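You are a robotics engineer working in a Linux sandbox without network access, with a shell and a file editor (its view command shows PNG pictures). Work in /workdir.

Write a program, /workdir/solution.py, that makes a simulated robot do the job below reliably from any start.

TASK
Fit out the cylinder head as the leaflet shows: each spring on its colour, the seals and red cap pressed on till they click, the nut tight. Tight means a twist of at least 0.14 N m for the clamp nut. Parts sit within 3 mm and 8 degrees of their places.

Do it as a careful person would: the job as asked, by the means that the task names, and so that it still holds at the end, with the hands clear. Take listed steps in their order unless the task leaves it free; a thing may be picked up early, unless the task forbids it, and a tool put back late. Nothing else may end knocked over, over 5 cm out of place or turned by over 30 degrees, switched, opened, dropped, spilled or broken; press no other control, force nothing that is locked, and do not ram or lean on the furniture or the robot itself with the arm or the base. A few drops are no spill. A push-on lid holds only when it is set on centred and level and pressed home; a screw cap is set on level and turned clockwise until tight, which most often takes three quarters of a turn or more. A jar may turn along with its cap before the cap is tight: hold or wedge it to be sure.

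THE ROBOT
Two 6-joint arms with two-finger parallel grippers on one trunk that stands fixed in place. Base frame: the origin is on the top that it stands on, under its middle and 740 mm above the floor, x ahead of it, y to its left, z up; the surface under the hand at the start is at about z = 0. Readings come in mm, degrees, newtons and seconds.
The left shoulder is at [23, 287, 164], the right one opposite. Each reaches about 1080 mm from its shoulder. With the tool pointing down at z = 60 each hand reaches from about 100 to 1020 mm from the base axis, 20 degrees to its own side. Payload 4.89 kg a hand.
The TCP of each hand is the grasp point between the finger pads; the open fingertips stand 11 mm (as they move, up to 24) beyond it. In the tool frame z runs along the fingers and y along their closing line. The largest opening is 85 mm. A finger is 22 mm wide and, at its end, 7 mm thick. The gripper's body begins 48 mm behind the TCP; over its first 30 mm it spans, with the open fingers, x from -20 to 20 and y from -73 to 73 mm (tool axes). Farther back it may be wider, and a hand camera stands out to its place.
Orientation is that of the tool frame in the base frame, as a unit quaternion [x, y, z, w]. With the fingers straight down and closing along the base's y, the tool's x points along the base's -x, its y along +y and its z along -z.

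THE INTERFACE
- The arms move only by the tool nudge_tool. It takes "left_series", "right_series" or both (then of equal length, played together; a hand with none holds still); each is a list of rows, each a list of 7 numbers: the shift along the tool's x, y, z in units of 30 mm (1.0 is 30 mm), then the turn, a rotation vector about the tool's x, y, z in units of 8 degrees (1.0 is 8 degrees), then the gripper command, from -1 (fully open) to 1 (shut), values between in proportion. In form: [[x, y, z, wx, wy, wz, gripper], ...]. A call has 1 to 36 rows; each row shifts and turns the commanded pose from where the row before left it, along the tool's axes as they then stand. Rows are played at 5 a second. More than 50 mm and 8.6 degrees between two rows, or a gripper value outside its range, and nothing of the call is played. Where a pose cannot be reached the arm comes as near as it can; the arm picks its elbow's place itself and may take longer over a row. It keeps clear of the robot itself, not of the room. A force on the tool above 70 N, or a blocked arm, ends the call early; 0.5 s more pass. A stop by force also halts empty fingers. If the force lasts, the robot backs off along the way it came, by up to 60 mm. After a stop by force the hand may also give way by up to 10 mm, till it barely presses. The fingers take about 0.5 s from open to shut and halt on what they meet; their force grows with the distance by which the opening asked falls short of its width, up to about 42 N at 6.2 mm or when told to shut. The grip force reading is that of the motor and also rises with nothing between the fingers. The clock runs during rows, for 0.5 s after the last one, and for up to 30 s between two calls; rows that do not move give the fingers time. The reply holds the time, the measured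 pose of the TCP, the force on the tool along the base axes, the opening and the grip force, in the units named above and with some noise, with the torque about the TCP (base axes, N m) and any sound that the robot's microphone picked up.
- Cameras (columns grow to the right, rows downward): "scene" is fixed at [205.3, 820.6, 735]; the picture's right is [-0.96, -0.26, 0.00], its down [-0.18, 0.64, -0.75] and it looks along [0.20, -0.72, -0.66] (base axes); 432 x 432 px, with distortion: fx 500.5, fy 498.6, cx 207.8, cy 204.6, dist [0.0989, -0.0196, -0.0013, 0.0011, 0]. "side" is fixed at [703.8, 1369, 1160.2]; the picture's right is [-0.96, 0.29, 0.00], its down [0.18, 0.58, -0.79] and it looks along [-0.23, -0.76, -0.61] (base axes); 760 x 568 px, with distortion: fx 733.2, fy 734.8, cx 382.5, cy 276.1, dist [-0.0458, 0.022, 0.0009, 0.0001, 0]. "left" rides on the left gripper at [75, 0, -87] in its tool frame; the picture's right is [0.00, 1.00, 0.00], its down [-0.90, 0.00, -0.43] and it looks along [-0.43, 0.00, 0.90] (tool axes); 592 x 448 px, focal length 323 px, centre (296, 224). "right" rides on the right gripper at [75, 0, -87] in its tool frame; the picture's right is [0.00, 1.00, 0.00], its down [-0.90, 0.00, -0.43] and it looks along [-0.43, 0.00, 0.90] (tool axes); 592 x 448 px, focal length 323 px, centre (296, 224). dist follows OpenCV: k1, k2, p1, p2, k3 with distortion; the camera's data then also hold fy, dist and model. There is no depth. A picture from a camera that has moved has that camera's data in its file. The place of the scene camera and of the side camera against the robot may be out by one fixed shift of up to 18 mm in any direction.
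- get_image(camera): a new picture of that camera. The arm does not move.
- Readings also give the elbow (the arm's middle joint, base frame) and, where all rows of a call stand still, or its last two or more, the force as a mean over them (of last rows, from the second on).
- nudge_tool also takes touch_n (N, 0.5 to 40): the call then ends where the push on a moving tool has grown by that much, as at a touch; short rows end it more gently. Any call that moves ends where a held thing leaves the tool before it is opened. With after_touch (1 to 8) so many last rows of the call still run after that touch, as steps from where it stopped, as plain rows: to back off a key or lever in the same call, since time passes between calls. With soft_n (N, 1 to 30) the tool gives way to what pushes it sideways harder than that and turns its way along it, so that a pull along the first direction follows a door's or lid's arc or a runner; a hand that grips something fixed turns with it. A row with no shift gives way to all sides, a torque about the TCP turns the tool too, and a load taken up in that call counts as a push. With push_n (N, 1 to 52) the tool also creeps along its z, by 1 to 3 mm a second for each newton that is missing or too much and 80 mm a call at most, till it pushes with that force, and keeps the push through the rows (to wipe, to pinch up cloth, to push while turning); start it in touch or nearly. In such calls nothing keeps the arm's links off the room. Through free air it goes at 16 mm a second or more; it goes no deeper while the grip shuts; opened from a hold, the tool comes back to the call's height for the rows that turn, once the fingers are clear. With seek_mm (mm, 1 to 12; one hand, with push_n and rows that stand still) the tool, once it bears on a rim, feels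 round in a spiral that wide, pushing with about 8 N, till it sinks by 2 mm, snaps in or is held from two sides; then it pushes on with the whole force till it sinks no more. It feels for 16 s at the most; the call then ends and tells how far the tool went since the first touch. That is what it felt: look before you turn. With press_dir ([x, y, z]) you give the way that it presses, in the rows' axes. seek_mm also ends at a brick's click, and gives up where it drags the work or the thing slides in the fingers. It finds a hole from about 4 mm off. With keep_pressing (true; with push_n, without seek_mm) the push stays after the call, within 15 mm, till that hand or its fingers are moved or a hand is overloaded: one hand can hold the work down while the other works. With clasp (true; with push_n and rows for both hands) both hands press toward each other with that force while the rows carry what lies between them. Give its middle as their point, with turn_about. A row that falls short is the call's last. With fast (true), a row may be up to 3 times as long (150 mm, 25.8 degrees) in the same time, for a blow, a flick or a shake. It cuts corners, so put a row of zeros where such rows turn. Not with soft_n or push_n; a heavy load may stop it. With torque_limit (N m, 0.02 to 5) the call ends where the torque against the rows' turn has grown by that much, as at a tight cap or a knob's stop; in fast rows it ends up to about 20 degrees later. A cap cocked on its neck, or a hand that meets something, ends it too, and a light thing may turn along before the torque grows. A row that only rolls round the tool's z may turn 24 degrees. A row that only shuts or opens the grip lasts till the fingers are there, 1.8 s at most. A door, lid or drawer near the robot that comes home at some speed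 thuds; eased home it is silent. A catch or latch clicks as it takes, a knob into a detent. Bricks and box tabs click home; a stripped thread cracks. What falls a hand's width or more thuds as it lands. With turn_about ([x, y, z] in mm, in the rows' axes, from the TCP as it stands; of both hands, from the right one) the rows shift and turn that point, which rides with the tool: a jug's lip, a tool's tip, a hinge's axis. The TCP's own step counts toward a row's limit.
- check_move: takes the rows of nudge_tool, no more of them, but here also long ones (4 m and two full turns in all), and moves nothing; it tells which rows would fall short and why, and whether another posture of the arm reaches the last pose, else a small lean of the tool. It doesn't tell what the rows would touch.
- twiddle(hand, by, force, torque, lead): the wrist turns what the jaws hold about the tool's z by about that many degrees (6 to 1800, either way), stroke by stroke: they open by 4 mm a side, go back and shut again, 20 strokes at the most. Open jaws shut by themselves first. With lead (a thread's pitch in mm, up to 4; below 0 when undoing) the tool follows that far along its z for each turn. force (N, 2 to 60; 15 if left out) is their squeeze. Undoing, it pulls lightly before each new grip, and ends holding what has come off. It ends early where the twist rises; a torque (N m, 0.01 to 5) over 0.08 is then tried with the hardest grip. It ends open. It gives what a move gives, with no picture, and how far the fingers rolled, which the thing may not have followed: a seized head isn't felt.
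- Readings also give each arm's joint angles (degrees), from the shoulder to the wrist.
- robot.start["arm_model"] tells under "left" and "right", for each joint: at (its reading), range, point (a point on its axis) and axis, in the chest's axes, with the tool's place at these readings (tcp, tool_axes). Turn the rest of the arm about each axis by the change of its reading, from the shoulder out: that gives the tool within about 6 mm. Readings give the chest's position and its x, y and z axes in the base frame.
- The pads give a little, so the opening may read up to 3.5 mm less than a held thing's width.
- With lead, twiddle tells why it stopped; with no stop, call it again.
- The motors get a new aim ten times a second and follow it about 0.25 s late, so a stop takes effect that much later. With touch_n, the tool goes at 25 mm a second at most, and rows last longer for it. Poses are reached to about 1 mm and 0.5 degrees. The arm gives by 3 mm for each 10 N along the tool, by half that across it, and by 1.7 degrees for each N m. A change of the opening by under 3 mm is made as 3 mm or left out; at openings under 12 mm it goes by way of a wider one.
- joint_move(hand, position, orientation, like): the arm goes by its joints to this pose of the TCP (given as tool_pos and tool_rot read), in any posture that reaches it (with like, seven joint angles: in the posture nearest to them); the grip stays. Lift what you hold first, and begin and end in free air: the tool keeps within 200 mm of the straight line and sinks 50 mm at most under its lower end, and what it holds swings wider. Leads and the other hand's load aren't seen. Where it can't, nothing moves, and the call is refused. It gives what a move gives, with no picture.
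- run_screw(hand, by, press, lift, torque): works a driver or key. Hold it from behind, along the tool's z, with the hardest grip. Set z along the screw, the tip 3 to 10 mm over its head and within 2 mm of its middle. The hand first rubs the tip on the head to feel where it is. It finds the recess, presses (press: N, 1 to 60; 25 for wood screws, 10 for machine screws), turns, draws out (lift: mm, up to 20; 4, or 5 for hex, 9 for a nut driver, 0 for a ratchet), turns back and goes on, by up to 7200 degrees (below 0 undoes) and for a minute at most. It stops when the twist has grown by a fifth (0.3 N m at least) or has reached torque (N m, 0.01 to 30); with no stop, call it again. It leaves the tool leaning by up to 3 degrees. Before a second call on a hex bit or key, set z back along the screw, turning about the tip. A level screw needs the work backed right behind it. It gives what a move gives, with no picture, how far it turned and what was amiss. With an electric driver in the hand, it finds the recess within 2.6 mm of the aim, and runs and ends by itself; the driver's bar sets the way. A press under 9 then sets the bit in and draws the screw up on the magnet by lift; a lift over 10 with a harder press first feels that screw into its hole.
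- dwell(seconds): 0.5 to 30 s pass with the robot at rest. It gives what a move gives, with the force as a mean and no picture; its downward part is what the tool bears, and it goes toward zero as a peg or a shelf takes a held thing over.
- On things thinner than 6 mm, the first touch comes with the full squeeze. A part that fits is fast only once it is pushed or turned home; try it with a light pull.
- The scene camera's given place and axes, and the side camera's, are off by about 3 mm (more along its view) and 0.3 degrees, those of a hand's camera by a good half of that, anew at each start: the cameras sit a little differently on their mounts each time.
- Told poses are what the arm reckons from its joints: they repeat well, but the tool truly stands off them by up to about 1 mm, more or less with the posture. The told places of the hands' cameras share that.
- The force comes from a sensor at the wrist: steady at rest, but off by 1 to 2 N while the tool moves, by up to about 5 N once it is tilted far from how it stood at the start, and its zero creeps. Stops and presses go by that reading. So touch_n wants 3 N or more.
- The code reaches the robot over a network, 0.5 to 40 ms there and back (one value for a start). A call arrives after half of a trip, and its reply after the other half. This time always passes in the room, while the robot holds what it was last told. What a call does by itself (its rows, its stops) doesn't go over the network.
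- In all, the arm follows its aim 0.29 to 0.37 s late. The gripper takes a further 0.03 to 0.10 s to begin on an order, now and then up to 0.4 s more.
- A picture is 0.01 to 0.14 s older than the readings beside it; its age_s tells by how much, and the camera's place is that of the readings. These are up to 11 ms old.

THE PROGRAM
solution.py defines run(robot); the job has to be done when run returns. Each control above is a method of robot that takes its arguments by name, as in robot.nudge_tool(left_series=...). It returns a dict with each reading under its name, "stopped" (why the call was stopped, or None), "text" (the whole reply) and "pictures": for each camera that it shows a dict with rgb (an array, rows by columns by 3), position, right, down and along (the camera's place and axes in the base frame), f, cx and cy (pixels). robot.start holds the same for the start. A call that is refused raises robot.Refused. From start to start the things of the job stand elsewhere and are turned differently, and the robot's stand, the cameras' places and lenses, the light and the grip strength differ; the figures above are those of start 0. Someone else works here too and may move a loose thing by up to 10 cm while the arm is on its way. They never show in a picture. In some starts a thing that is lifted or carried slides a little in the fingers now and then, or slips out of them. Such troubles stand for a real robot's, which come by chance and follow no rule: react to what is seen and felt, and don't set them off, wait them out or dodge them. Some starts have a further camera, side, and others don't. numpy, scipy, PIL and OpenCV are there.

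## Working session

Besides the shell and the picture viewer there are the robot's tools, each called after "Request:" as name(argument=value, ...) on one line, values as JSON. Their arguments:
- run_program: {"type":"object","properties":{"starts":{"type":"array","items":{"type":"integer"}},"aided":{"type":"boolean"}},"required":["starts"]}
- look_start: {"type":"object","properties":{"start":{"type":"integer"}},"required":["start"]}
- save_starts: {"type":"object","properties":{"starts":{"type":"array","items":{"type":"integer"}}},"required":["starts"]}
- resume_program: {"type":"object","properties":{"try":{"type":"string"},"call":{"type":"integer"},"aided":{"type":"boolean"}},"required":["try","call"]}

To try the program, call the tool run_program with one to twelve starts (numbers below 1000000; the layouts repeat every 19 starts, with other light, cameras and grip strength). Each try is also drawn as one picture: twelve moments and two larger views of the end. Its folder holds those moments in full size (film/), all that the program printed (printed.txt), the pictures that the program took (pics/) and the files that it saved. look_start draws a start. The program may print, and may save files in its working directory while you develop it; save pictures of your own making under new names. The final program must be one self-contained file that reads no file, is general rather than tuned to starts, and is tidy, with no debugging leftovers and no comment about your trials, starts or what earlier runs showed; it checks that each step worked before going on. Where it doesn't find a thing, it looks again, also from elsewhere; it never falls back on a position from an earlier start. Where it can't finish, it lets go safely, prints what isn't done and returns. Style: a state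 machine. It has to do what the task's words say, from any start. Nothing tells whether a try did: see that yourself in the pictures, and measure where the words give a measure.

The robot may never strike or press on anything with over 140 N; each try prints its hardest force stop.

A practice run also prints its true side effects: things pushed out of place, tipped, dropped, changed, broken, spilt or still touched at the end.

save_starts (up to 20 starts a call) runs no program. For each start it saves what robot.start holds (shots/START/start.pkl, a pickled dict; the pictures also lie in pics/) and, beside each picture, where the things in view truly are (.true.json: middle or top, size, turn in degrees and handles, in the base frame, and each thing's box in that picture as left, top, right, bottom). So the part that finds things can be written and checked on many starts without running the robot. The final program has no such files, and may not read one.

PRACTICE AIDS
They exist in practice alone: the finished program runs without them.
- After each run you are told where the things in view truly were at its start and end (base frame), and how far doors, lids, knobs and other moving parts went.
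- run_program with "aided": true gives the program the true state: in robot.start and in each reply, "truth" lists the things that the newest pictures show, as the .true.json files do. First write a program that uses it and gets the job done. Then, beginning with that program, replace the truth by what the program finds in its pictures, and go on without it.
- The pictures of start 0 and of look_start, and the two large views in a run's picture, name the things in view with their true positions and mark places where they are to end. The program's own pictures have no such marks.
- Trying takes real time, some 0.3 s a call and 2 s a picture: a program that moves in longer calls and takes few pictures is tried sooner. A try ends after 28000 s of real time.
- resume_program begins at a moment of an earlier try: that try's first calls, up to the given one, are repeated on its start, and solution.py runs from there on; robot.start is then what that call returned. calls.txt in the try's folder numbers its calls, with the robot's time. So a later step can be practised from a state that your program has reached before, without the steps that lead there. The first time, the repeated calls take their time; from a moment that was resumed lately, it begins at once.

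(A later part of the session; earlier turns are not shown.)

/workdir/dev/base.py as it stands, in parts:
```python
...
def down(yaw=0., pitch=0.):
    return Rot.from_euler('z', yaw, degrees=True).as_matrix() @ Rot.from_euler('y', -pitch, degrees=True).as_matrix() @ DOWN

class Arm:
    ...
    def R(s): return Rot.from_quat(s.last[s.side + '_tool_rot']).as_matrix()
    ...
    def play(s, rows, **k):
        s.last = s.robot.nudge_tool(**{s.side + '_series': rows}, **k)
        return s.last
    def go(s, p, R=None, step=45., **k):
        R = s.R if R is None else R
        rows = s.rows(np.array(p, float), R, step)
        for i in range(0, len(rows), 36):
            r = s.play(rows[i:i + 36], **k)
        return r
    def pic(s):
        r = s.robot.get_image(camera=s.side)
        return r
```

View /workdir/dev/v.png

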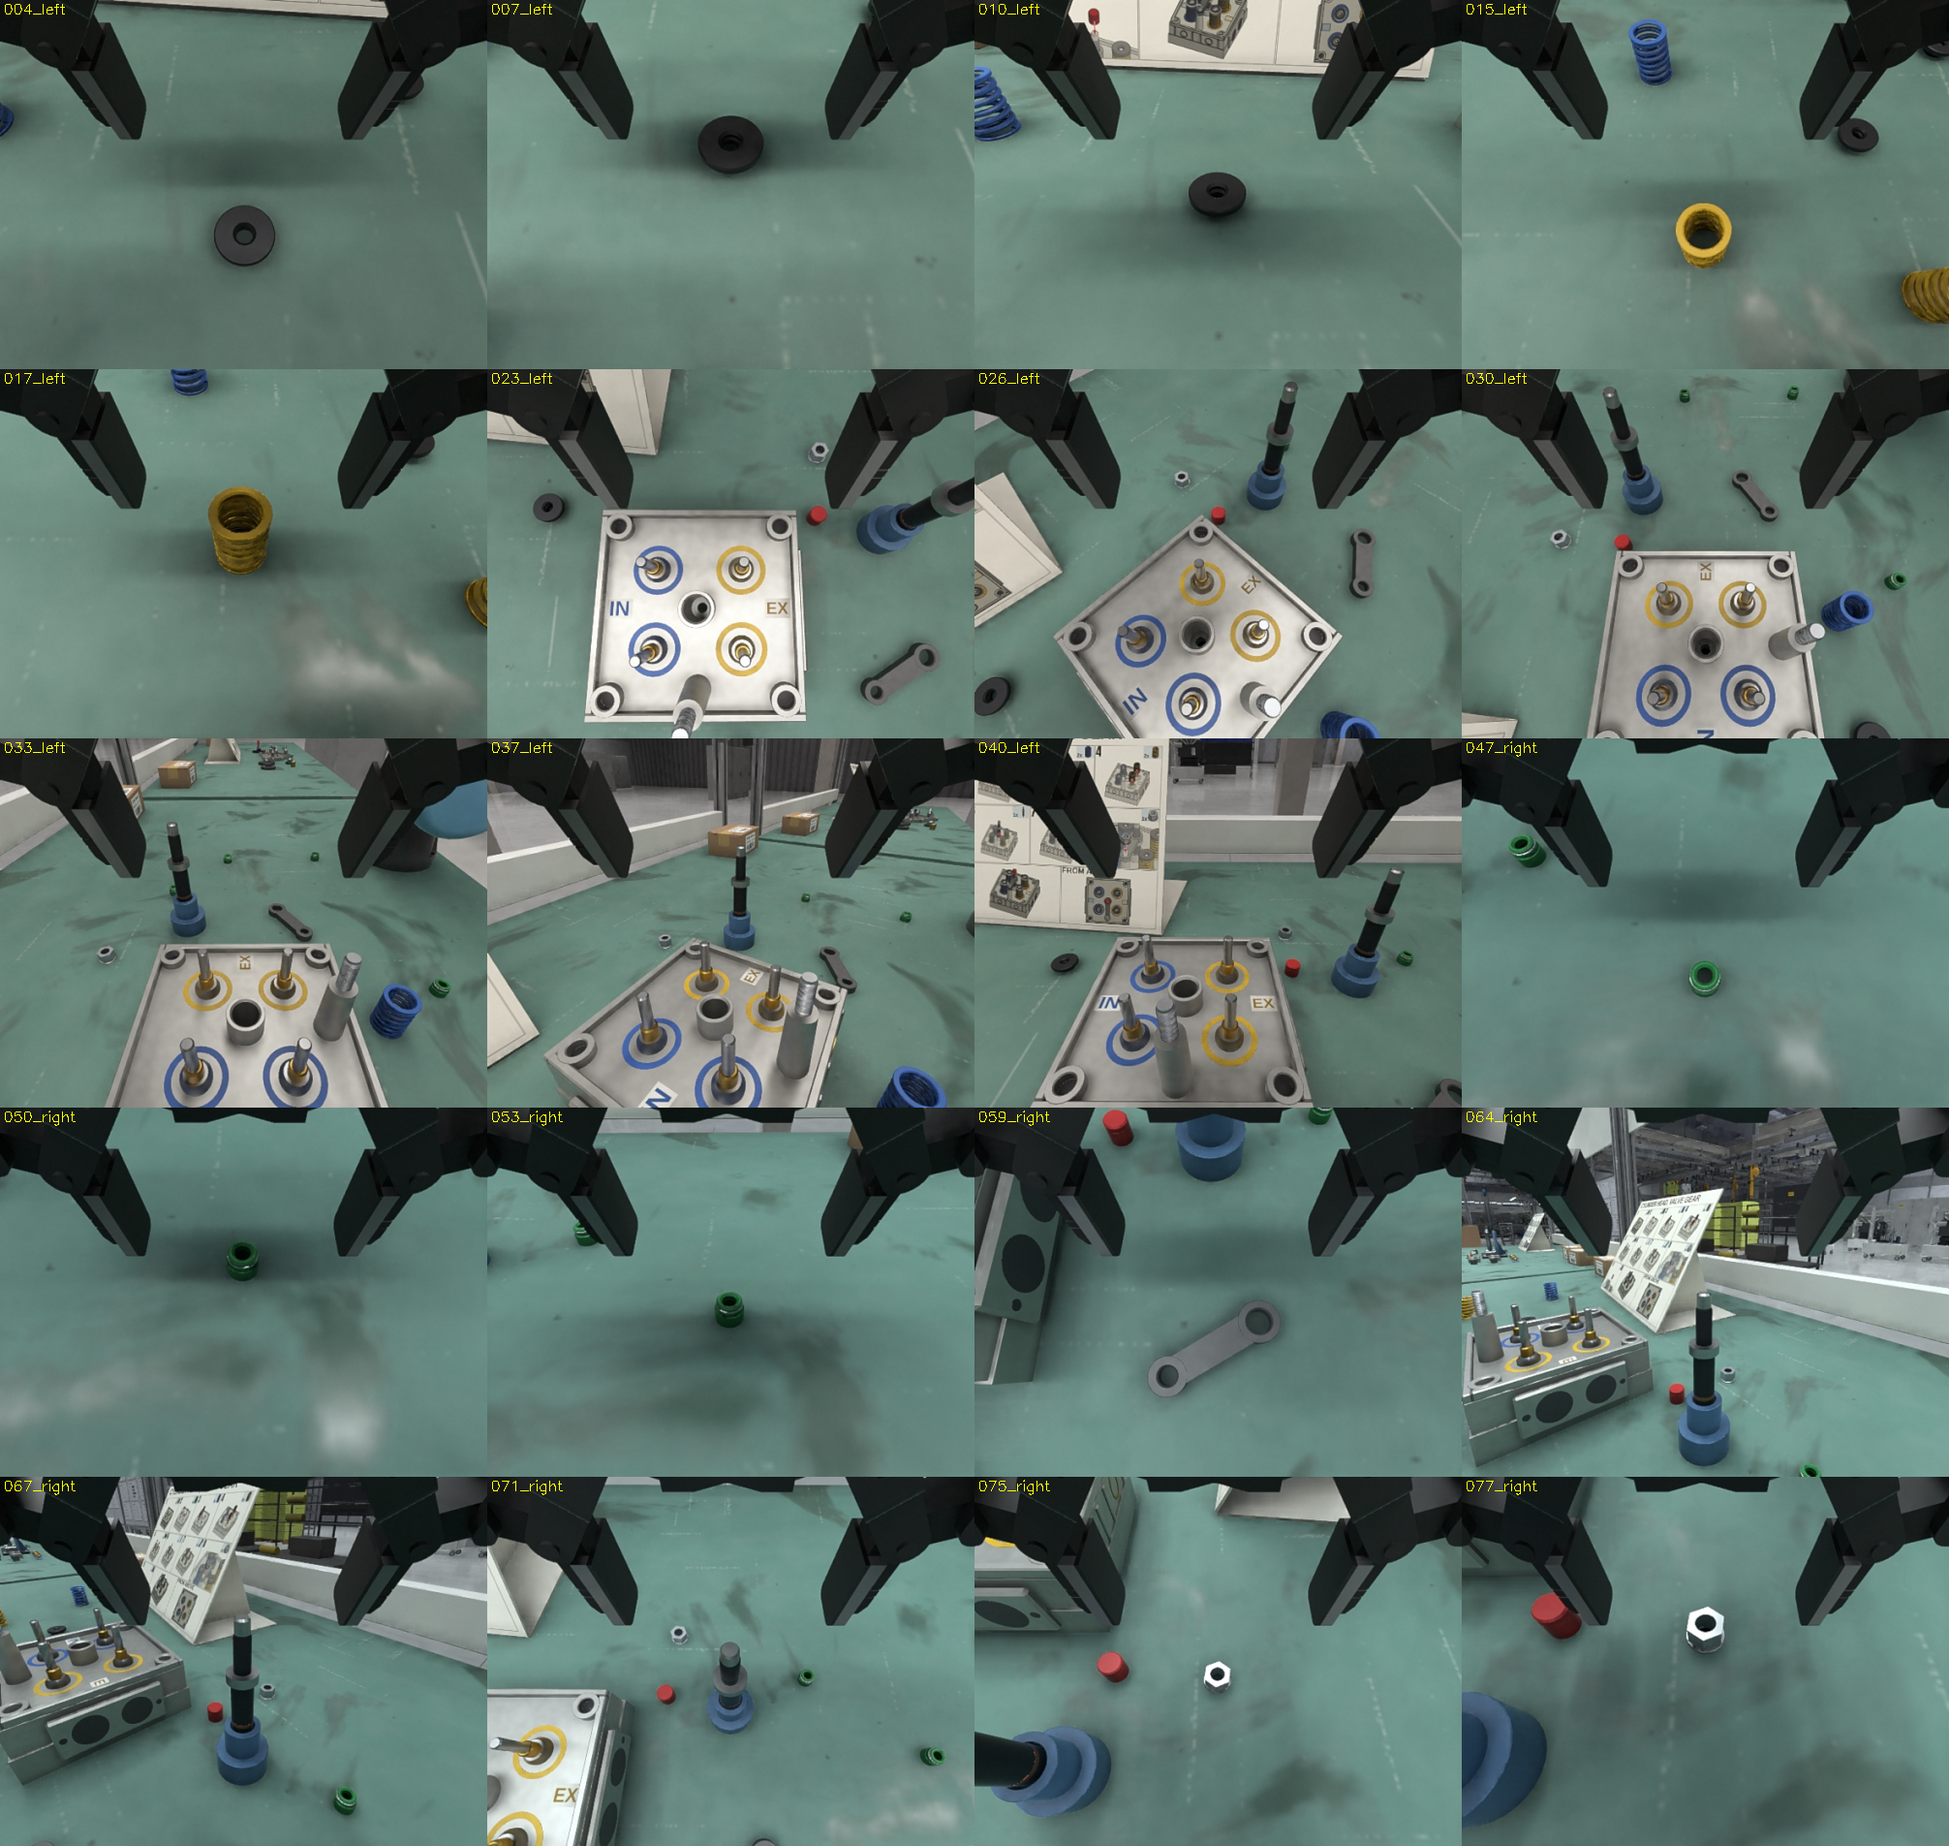

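```bash
cd /workdir; cat > dev/cam.py <<'E'
import json, cv2, numpy as np
from scipy.spatial.transform import Rotation as Rot
class Cam:
    def __init__(s, path):
        s.path=path
        j=json.load(open(path[:-4]+'.json')); s.bgr=cv2.imread(path); s.rgb=s.bgr[:,:,::-1]
        s.p0=np.array(j['position']); R=np.array([j['right'],j['down'],j['along']]).T
        u,_,v=np.linalg.svd(R); s.R0=u@v
        s.f,s.c=j['f'],np.array([j['cx'],j['cy']]); s.fix(np.zeros(6))
    def fix(s,e):
        s.p=s.p0+s.R0@e[:3]; s.R=s.R0@Rot.from_rotvec(np.radians(e[3:6])).as_matrix()
        s.ff=s.f*(1+(e[6] if len(e)>6 else 0)); return s
    def proj(s,P):
        q=(np.asarray(P,float)-s.p)@s.R
        return q[...,:2]/q[...,2:]*s.ff+s.c-0.5
    def ray(s,uv):
        uv=np.asarray(uv,float); d=np.concatenate([(uv+0.5-s.c)/s.ff,np.ones(uv.shape[:-1]+(1,))],-1)
        return d@s.R.T
    def onz(s,uv,z):
        d=s.ray(uv); return s.p+d*((z-s.p[2])/d[...,2:])
def circ(x,y,z,r,n=72):
    a=np.linspace(0,2*np.pi,n,endpoint=False); return np.c_[x+r*np.cos(a),y+r*np.sin(a),np.full(n,z)]
def overlay(c,curves,box=None,sc=4,col=(0,0,255)):
    pts=[c.proj(k) for k in curves]
    if box is None:
        a=np.vstack(pts); lo=np.floor(a.min(0)-12).astype(int); hi=np.ceil(a.max(0)+12).astype(int)
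        box=(max(lo[0],0),max(lo[1],0),min(hi[0],592),min(hi[1],448))
    im=cv2.resize(c.bgr[box[1]:box[3],box[0]:box[2]],None,fx=sc,fy=sc,interpolation=cv2.INTER_CUBIC)
    for p in pts:
        for q in (p-box[:2]+0.5)*sc-0.5:
            cv2.circle(im,(int(round(q[0])),int(round(q[1]))),1,col,-1)
    return im[::-1,::-1].copy()
def tile(ims,cols):
    h=max(i.shape[0] for i in ims);w=max(i.shape[1] for i in ims)
    ims=[cv2.copyMakeBorder(i,0,h-i.shape[0],0,w-i.shape[1],0) for i in ims]
    while len(ims)%cols: ims.append(np.zeros_like(ims[0]))
    return np.vstack([np.hstack(ims[i:i+cols]) for i in range(0,len(ims),cols)])
E
cat > dev/ba.py <<'E'
import sys; sys.path.insert(0,'dev')
from cam import *
from scipy.optimize import least_squares
from scipy.ndimage import map_coordinates
files=[f'runs/003_start0/pics/{n:03d}_left.png' for n in (2,19,21,23)]+[f'runs/004_start0/pics/{n:03d}_left.png' for n in (23,26,30,33,37,40)]
cams=[Cam(f) for f in files]
def rot(c,uv): return np.array([591,447])-np.array(uv)
# initial from picture 019 and 023 (rotated, x1.5)
def tri(obs):
    A=np.zeros((3,3));b=np.zeros(3)
    for c,uv in obs:
        d=c.ray(uv);d/=np.linalg.norm(d);M=np.eye(3)-np.outer(d,d);A+=M;b+=M@c.p
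    return np.linalg.solve(A,b)
def px(x,y,ox,oy): return np.array([591-(x-ox)/1.5,447-(y-oy)/1.5])
C=[tri([(cams[0],px(*a,0,0)),(cams[1],px(*b,888,0)),(cams[3],px(*c,888,672))]) for a,b,c in (((671,450),(1256,346),(1210,978)),((768,450),(1352,346),(1365,978)),((690,547),(1249,432),(1192,1120)),((796,547),(1353,433),(1369,1120)))]
print(np.round(C,1))
x=np.r_[np.array(C)[:,:2].ravel(),np.mean(C,0)[2],17.,21.,np.zeros(7)]
for it,span in enumerate((3,2,1.5,1.5)):
    obs=[]
    for ci,c in enumerate(cams):
        c.fix(x[11:]); im=c.rgb.astype(float)
        for k in range(4):
            ch=(im[...,2]-im[...,0])*(1 if k%2==0 else -1)
            for e,sg in ((9,1),(10,-1)):
                for a in np.linspace(0,2*np.pi,60,endpoint=False):
                    rr=x[e]+np.arange(-span,span+.01,.1)
                    P=np.c_[x[2*k]+rr*np.cos(a),x[2*k+1]+rr*np.sin(a),np.full(len(rr),x[8])]
                    uv=c.proj(P)
                    if uv.min()<2 or uv[:,0].max()>589 or uv[:,1].max()>445: continue
                    v=map_coordinates(ch,uv.T[::-1],order=1)*sg
                    if v[-3:].mean()-v[:3].mean()<45: continue
                    mid=(v[-3:].mean()+v[:3].mean())/2; i=np.argmax(v>mid)
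                    if i==0: continue
                    t=(mid-v[i-1])/(v[i]-v[i-1]); obs.append((ci,k,e,*(uv[i-1]+t*(uv[i]-uv[i-1]))))
    obs=np.array(obs)
    def res(x):
        out=np.zeros(len(obs))
        for ci,c in enumerate(cams):
            m=obs[:,0]==ci; c.fix(x[11:]); P=c.onz(obs[m,3:],x[8]); k=obs[m,1].astype(int)
            out[m]=np.hypot(P[:,0]-x[2*k],P[:,1]-x[2*k+1])-x[obs[m,2].astype(int)]
        return np.r_[out,x[17]*(1 if len(sys.argv)>1 else 1e4)]
    s=least_squares(res,x,loss='soft_l1',f_scale=.2);x=s.x
    r=res(x)[:-1];print(len(obs),np.round(x,3),np.median(abs(r)),[round(float(np.median(abs(r[obs[:,0]==i]))),2) for i in range(len(cams))])
np.save('dev/e0.npy',x)
E
python3 dev/ba.py; python3 dev/ba.py f | tail -2;python3 dev/ba.py >/dev/null
```

```text
[[400.6  35.8  66.2]
 [400.4 -34.2  66.5]
 [336.7  36.1  65.9]
 [336.3 -33.9  66.9]]
2934 [ 4.02430e+02  3.53820e+01  4.02525e+02 -3.44580e+01  3.38591e+02
  3.53980e+01  3.38666e+02 -3.45330e+01  6.08430e+01  1.63620e+01
  2.08910e+01 -5.00000e-03 -1.20900e+00  5.96800e+00  7.10000e-02
 -1.15000e-01 -2.96000e-01  0.00000e+00] 0.12597338656360257 [0.13, 0.09, 0.08, 0.08, 0.16, 0.11, 0.17, 0.17, 0.32, 0.33]
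4293 [ 4.02440e+02  3.53100e+01  4.02483e+02 -3.45580e+01  3.38575e+02
  3.53340e+01  3.38610e+02 -3.45990e+01  6.09700e+01  1.65340e+01
  2.07480e+01 -1.07000e-01 -1.03600e+00  5.84400e+00  7.80000e-02
 -1.04000e-01 -2.65000e-01  0.00000e+00] 0.1004138174993976 [0.09, 0.09, 0.06, 0.05, 0.15, 0.11, 0.11, 0.07, 0.25, 0.2]
4275 [ 4.02455e+02  3.53060e+01  4.02484e+02 -3.45680e+01  3.38581e+02
  3.53280e+01  3.38606e+02 -3.46010e+01  6.09700e+01  1.65550e+01
  2.07300e+01 -1.24000e-01 -1.04100e+00  5.81800e+00  7.30000e-02
 -1.02000e-01 -2.57000e-01  0.00000e+00] 0.07289614340155381 [0.05, 0.06, 0.04, 0.04, 0.13, 0.09, 0.09, 0.05, 0.2, 0.15]
4274 [ 4.02461e+02  3.53050e+01  4.02484e+02 -3.45730e+01  3.38584e+02
  3.53280e+01  3.38605e+02 -3.46000e+01  6.09670e+01  1.65620e+01
  2.07250e+01 -1.32000e-01 -1.05100e+00  5.80800e+00  6.90000e-02
 -1.00000e-01 -2.53000e-01  0.00000e+00] 0.07226305547265177 [0.05, 0.05, 0.04, 0.04, 0.13, 0.09, 0.09, 0.05, 0.2, 0.15]
  2.07370e+01 -5.30000e-02 -9.26000e-01  5.08300e+00  9.50000e-02
 -1.15000e-01 -2.55000e-01  3.00000e-03] 0.07084354505018631 [0.05, 0.05, 0.04, 0.04, 0.13, 0.08, 0.09, 0.05, 0.2, 0.15]
```

```bash
cd /workdir; cat > dev/m1.py <<'E'
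import sys; sys.path.insert(0,'dev')
from cam import *
x=np.load('dev/e0.npy'); e=x[11:]
def side(c,X,Y,z0,z1,hw,sc=8):
    """rectified view of the vertical plane through (X,Y) facing the camera; grid each 5 mm"""
    d=np.array([X,Y])-c.p[:2]; d/=np.linalg.norm(d); t=np.array([d[1],-d[0]])
    u,z=np.meshgrid(np.arange(-hw,hw,1/sc),np.arange(z1,z0,-1/sc))
    uv=c.proj(np.stack([X+u*t[0],Y+u*t[1],z],-1)).astype(np.float32)
    im=cv2.remap(c.bgr,uv[...,0],uv[...,1],cv2.INTER_CUBIC)
    im=(255*(im/255.)**0.75).astype(np.uint8)
    for zz in range(int(z0),int(z1)+1):
        r=int((z1-zz)*sc)
        if zz%5==0:
            cv2.line(im,(0,r),(14,r),(0,255,255),1); cv2.putText(im,str(zz),(15,r+4),0,.4,(0,255,255),1)
            for k in range(-int(hw)//5*5,int(hw),5): cv2.circle(im,(int((k+hw)*sc),r),1,(0,0,255),-1)
    return im
if __name__=='__main__':
    ims=[]
    for n in (33,37,40):
        c=Cam(f'runs/004_start0/pics/{n:03d}_left.png').fix(e)
        ims.append(side(c,338.6,-34.6,50,150,22)); ims.append(side(c,308.6,0.4,50,150,22))
    cv2.imwrite('dev/v.png',tile(ims,6))
E
python3 dev/m1.py
```

```text
(no output)
```

View /workdir/dev/v.png

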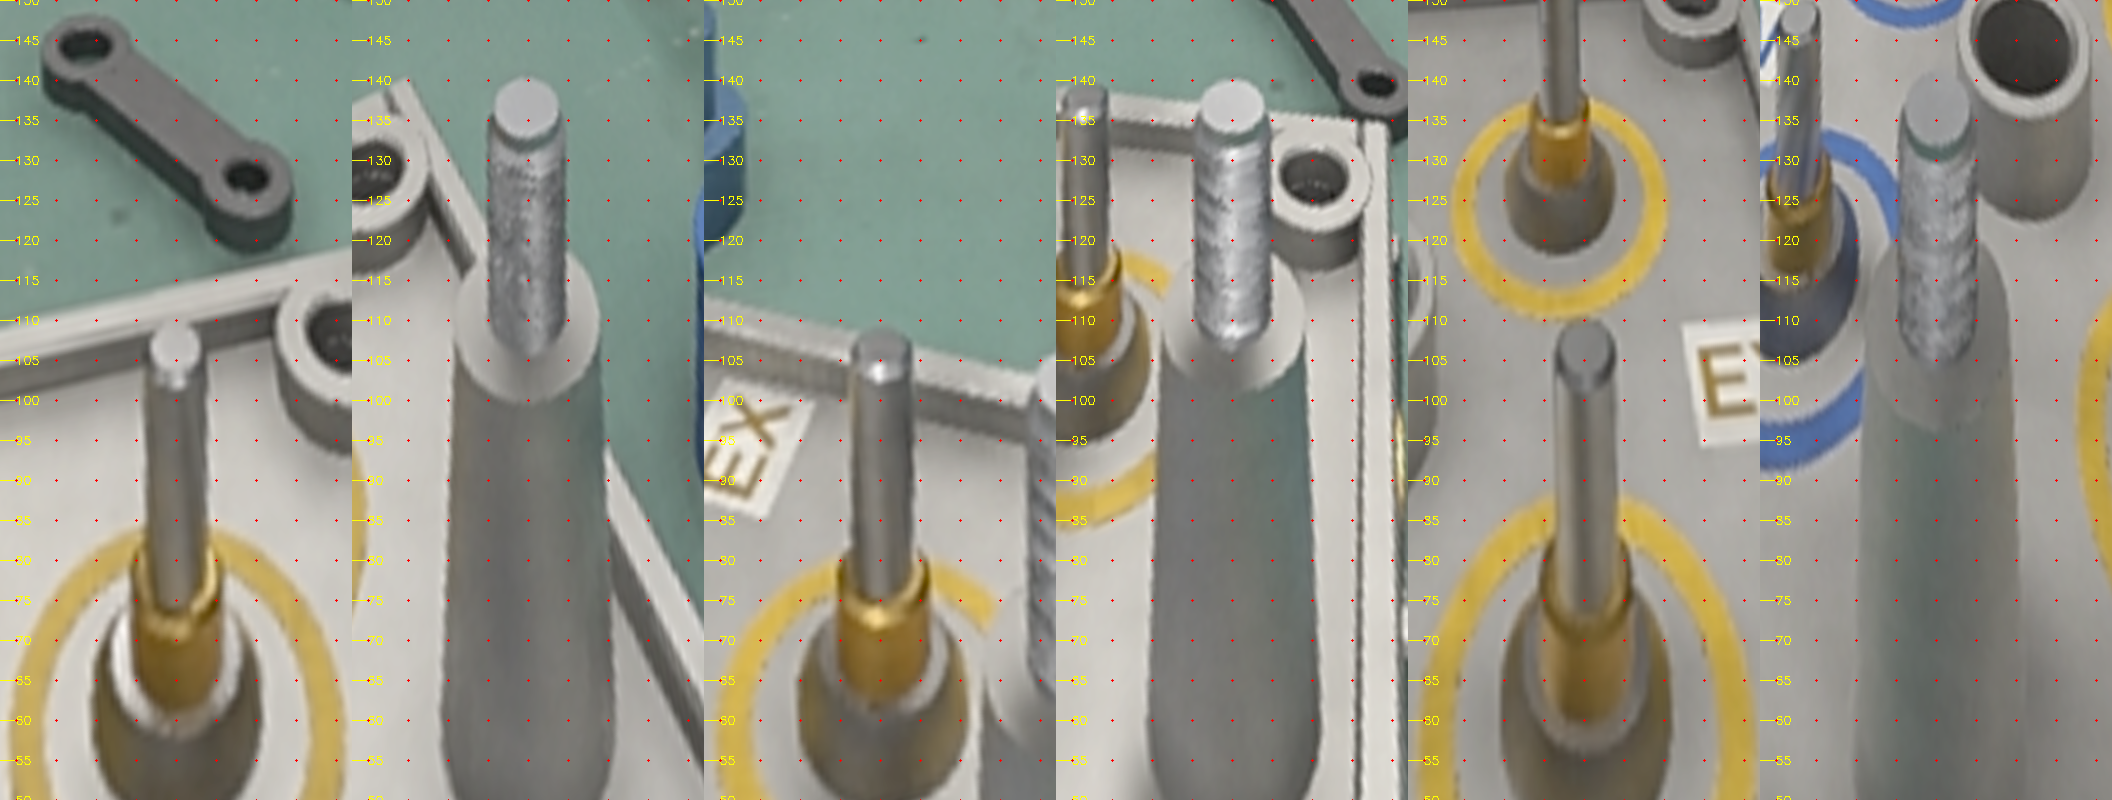

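```bash
cd /workdir; cat > dev/m2.py <<'E'
import sys,pickle; sys.path.insert(0,'dev')
from cam import *
x=np.load('dev/e0.npy'); e=x[11:]
st=pickle.load(open('shots/0/start.pkl','rb'))
p=np.array(st['left_tool_pos']);R=Rot.from_quat(st['left_tool_rot']).as_matrix()
c=Cam('shots/0/pics/000_left.png')
print('told in tool',R.T@(c.p0-p),R.T@c.R0)
c=Cam('runs/004_start0/pics/000_left.png')
mount_p=R.T@(c.p0-p); mount_R=R.T@c.R0
c=Cam('runs/004_start0/pics/015_left.png'); c.p0=mount_p;c.R0=mount_R;c.fix(e)
c.bgr=(255*(c.bgr/255.)**0.55).astype(np.uint8)
def seg(a,b,n=15): return np.linspace(a,b,n)
cur=[]
for s in (-1,1):
    y=s*42.6;yo=s*49.6
    cur+=[seg([11,y,11],[11,yo,11],5),seg([11,y,11],[-11,y,11]),seg([-11,y,11],[-11,y,-26]),seg([11,y,11],[11,y,-26]),seg([11,yo,11],[11,yo,-26])]
cv2.imwrite('dev/v.png',np.hstack([overlay(c,cur,(380,250,540,420),6),overlay(c,cur,(60,250,220,420),6)]))
for s in range(19):
    st=pickle.load(open(f'shots/{s}/start.pkl','rb'))
    for h in ('left','right'):
        c=Cam(f'shots/{s}/pics/000_{h}.png');p=np.array(st[h+'_tool_pos']);R=Rot.from_quat(st[h+'_tool_rot']).as_matrix()
        if s<8:print(s,h,np.round(R.T@(c.p0-p),1),np.round((R.T@c.R0)[:,2],3),c.f,c.c,c.bgr.shape,st[h+'_opening'])
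E
python3 dev/m2.py
```

```text
told in tool [ 74.8   0.4 -87.8] [[-3.62947121e-03 -9.02721832e-01 -4.30209392e-01]
 [ 9.99993295e-01 -3.06738202e-03 -2.00008221e-03]
 [ 4.85901328e-04 -4.30213766e-01  9.02726913e-01]]
0 left [ 74.8   0.4 -87.8] [-0.43  -0.002  0.903] 322.8 [296. 224.] (448, 592, 3) 85.3
0 right [ 74.2  -0.2 -87.9] [-0.431 -0.     0.903] 322.8 [296. 224.] (448, 592, 3) 85.3
1 left [ 74.5   0.5 -88.2] [-0.429 -0.001  0.903] 322.8 [296. 224.] (448, 592, 3) 85.1
1 right [ 73.7  -0.2 -87.9] [-0.43  -0.001  0.903] 322.8 [296. 224.] (448, 592, 3) 85.1
2 left [ 74.5   0.3 -88.2] [-0.431 -0.     0.902] 322.8 [296. 224.] (448, 592, 3) 85.2
2 right [ 73.8  -0.5 -87.8] [-0.43  -0.001  0.903] 322.8 [296. 224.] (448, 592, 3) 85.2
3 left [ 75.4   0.6 -88.5] [-0.431  0.001  0.902] 322.8 [296. 224.] (448, 592, 3) 85.1
3 right [ 74.7   1.  -87.9] [-0.431  0.001  0.902] 322.8 [296. 224.] (448, 592, 3) 85.1
4 left [ 75.7  -0.1 -88. ] [-0.432 -0.     0.902] 322.8 [296. 224.] (448, 592, 3) 85.2
4 right [ 76.1   0.9 -87.9] [-0.432 -0.     0.902] 322.8 [296. 224.] (448, 592, 3) 85.2
5 left [ 75.4   0.5 -88.1] [-0.43   0.     0.903] 322.8 [296. 224.] (448, 592, 3) 85.2
5 right [ 75.2   1.  -87.9] [-0.43   0.001  0.903] 322.8 [296. 224.] (448, 592, 3) 85.2
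6 left [ 74.6   0.7 -87.9] [-0.432  0.001  0.902] 322.8 [296. 224.] (448, 592, 3) 85.3
6 right [ 73.4   0.  -88.2] [-0.432  0.001  0.902] 322.8 [296. 224.] (448, 592, 3) 85.3
7 left [ 75.   -0.7 -88.5] [-0.43   0.     0.903] 322.8 [296. 224.] (448, 592, 3) 85.1
7 right [ 76.   -1.5 -87.9] [-0.43  -0.     0.903] 322.8 [296. 224.] (448, 592, 3) 85.1
```

View /workdir/dev/v.png

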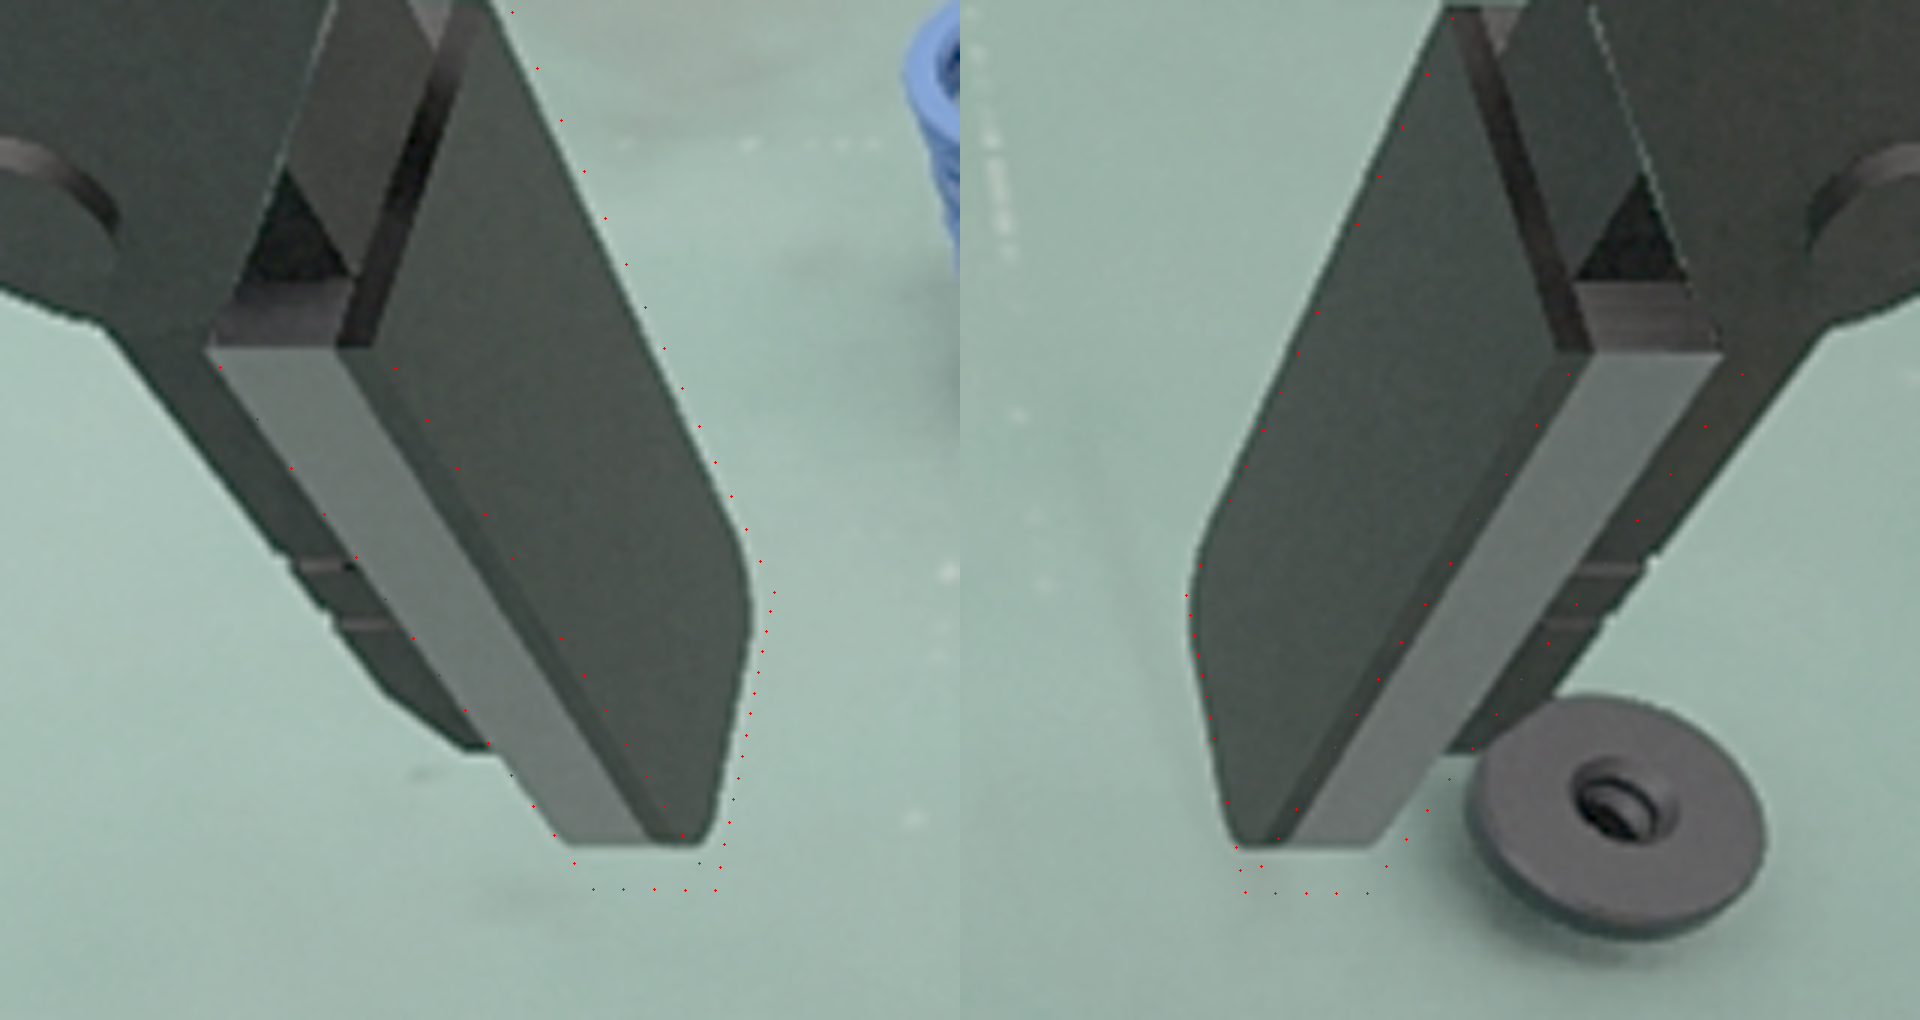

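```bash
cd /workdir; cat >> dev/base.py <<'E'

class Rec:
    def __init__(s, robot):
        s.r, s.log, s.start, s.Refused = robot, [], robot.start, robot.Refused
    def __getattr__(s, n):
        def f(**k):
            r = getattr(s.r, n)(**k)
            s.log.append((n, k, r)); return r
        return f
    def save(s):
        pickle.dump((s.start, s.log), open('log.pkl', 'wb'))

def cam_pose(target, dist, yaw, pitch):
    R = down(yaw, pitch)
    along = R @ np.array([-0.43, 0, 0.9]); dn = R @ np.array([-0.9, 0, -0.43])
    ray = along - 0.2 * dn
    ray /= np.linalg.norm(ray)
    c = np.array(target, float) - ray * dist
    return c - R @ np.array([75., 0, -87]), R
E
cat dev/base.py > solution.py; cat >> solution.py <<'E'

def run(robot):
    robot = Rec(robot)
    L, Rr = Arm(robot, 'left'), Arm(robot, 'right')
    def look(A, target, dist, yaw, pitch):
        p, R = cam_pose(target, dist, yaw, pitch)
        r = A.go(p, R); A.play([[0,0,0,0,0,0,A.grip]])
        c = A.pic()['pictures'][A.side]
        print(A.side, yaw, pitch, np.round(A.p - p, 1), np.round(A.R.T @ (c['position'] - A.p), 2), np.round(A.R.T @ c['along'], 4), np.round(A.R.T @ c['right'], 4), A.last[A.side + '_joint angles'])
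    L.go([350, 400, 300], down(0)); Rr.go([350, -400, 300], down(0))
    for A, sg in ((L, 1), (Rr, -1)):
        A.go([370, 0, 300], down(0))
        for yaw, pitch, d in ((0, 0, 300), (0, 0, 240), (0, -15, 250), (0, 20, 250), (-45, 0, 250), (-90, 0, 250), (-135, 0, 250), (-90, 15, 250), (0, 0, 250), (45, 0, 250), (90, 0, 250), (135, 0, 250), (90, 15, 250), (0,0,250)):
            look(A, [370, 0, 61], d, yaw, pitch)
        A.go([370, 0, 300], down(0)); A.go([330, 340 * sg, 300], down(0))
        A.go([330, 340 * sg, 100], down(0))
        for g in (-1, -0.6, -0.2, 0.1, 0.3, 0.5, 0.7, 1):
            A.grip = g
            A.play([[0,0,0,0,0,0,g]] * 3); A.pic()
            z0 = A.p.copy()
            A.go([330, 340 * sg, 34], down(0))
            r = A.go([330, 340 * sg, 4], down(0), step=2, touch_n=4)
            print(g, r[A.side + '_opening'], r[A.side + '_grip_force'], A.p, r[A.side + '_wrist_force'], r['stopped'])
            r = robot.dwell(seconds=0.5); A.last = r
            print('    ', A.p, r[A.side + '_wrist_force'])
            A.go([330, 340 * sg, 100], down(0)); print('    ', A.p)
        A.grip = -1
        A.go([350, 400 * sg, 300], down(0))
    robot.save()
E
```

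```text
(no output)
```

Request:
run_program(starts=[0])

```text
start 0: the program ran to its end; ended at 211 s after 192 calls; force stops 0; side effects: none; picture: runs/005_start0/film.png
truly, at the start (base frame, mm): inlet spring middle [229.0, -37.0, 22.0], turned -68.0 degrees; valve retainer middle [476.0, 170.0, 6.0], turned -164.0 degrees; inlet spring middle [445.0, 452.0, 22.0], turned -93.0 degrees; valve retainer middle [199.0, 127.0, 6.0], turned 91.0 degrees; exhaust spring middle [244.0, 260.0, 22.0], turned 145.0 degrees; valve retainer middle [223.0, 75.0, 6.0], turned 156.0 degrees; exhaust spring middle [277.0, 405.0, 22.0], turned -110.0 degrees; valve retainer middle [366.0, 279.0, 6.0], turned 25.0 degrees; pencil injector middle [450.0, -190.0, 76.0], turned -90.0 degrees; injector clamp middle [305.0, -195.0, 5.0], turned -149.0 degrees; stem seal middle [488.0, -276.0, 8.0], turned -37.0 degrees; stem seal middle [157.0, -75.0, 8.0], turned 38.0 degrees; stem seal middle [226.0, -400.0, 8.0], turned 121.0 degrees; stem seal middle [404.0, -392.0, 8.0], turned -156.0 degrees; clamp nut middle [543.0, -127.0, 7.0], turned 173.0 degrees; injector cap middle [467.0, -120.0, 9.0], turned 103.0 degrees
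truly, at the end (base frame, mm): inlet spring middle [229.0, -37.0, 22.0], turned -68.0 degrees; valve retainer middle [476.0, 170.0, 6.0], turned -164.0 degrees; inlet spring middle [445.0, 452.0, 22.0], turned -93.0 degrees; valve retainer middle [199.0, 127.0, 6.0], turned 91.0 degrees; exhaust spring middle [244.0, 260.0, 22.0], turned 145.0 degrees; valve retainer middle [223.0, 75.0, 6.0], turned 156.0 degrees; exhaust spring middle [277.0, 405.0, 22.0], turned -110.0 degrees; valve retainer middle [366.0, 279.0, 6.0], turned 25.0 degrees; pencil injector middle [450.0, -190.0, 76.0], turned -90.0 degrees; injector clamp middle [305.0, -195.0, 5.0], turned -149.0 degrees; stem seal middle [488.0, -276.0, 8.0], turned -37.0 degrees; stem seal middle [157.0, -75.0, 8.0], turned 38.0 degrees; stem seal middle [226.0, -400.0, 8.0], turned 121.0 degrees; stem seal middle [404.0, -392.0, 8.0], turned -156.0 degrees; clamp nut middle [543.0, -127.0, 7.0], turned 173.0 degrees; injector cap middle [467.0, -120.0, 9.0], turned 103.0 degrees
.7, 0.0, 116.7, 120.5, 76.9, -59.9]
right 0 0 [ 0.  -0.8 -0. ] [ 7.402e+01  8.000e-02 -8.815e+01] [-4.297e-01 -4.000e-04  9.030e-01] [-0.0038  1.     -0.0013] [37.7, 5.7, 0.0, 103.4, 109.2, 90.1, 37.9]
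-1 85.3 0.1 [ 330.3 -340.    10.8] [0.4, 0.1, 0.6] stopped in row 14 (right hand): the force on the tool changed by as much as was asked; the commanded pose now lies on the row's line, as far along as the tool got
     [ 330.2 -340.    10.9] [0.0, 0.2, 0.6]
     [ 329.8 -340.1   99.9]
-0.6 68.1 0.4 [ 329.8 -340.4   16.7] [0.0, -0.1, 0.6] stopped in row 11 (right hand): the force on the tool changed by as much as was asked; the commanded pose now lies on the row's line, as far along as the tool got
     [ 329.7 -340.4   16.8] [0.1, -0.4, 0.2]
     [ 330.3 -339.8  100.2]
-0.2 51.2 0.7 [ 330.8 -340.4   20.9] [0.2, 0.1, 0.4] stopped in row 9 (right hand): the force on the tool changed by as much as was asked; the commanded pose now lies on the row's line, as far along as the tool got
     [ 330.8 -340.4   21. ] [0.0, -0.2, 0.0]
     [ 329.1 -340.   100. ]
0.1 38.0 0.1 [ 330.8 -340.1   23. ] [0.1, 0.0, 0.8] stopped in row 8 (right hand): the force on the tool changed by as much as was asked; the commanded pose now lies on the row's line, as far along as the tool got
     [ 330.8 -340.1   23.1] [-0.2, 0.2, 0.3]
     [ 329.7 -340.4  100. ]
0.3 29.9 0.1 [ 331.1 -339.4   23.8] [0.2, -0.1, 0.3] stopped in row 8 (right hand): the force on the tool changed by as much as was asked; the commanded pose now lies on the row's line, as far along as the tool got
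     [ 331.1 -339.4   23.8] [0.1, -0.2, -0.1]
     [ 329.1 -340.7   99.9]
0.5 21.3 0.1 [ 330.  -340.1   24.3] [0.4, 0.3, 0.1] stopped in row 7 (right hand): the force on the tool changed by as much as was asked; the commanded pose now lies on the row's line, as far along as the tool got
     [ 329.9 -340.    24.3] [0.1, 0.3, 0.0]
     [ 329.4 -340.1   99.4]
0.7 13.3 0.1 [ 330.9 -340.1   24.5] [0.2, 0.1, -0.1] stopped in row 8 (right hand): the force on the tool changed by as much as was asked; the commanded pose now lies on the row's line, as far along as the tool got
     [ 330.9 -340.1   24.5] [-0.1, 0.0, 0.2]
     [ 329.2 -340.5   99.5]
1 0.0 31.4 [ 330.6 -339.6   24.3] [0.1, 0.1, 0.6] stopped in row 8 (right hand): the force on the tool changed by as much as was asked; the commanded pose now lies on the row's line, as far along as the tool got
     [ 330.6 -339.6   24.3] [0.1, 0.0, 0.6]
     [ 329.6 -339.9   99.7]
```

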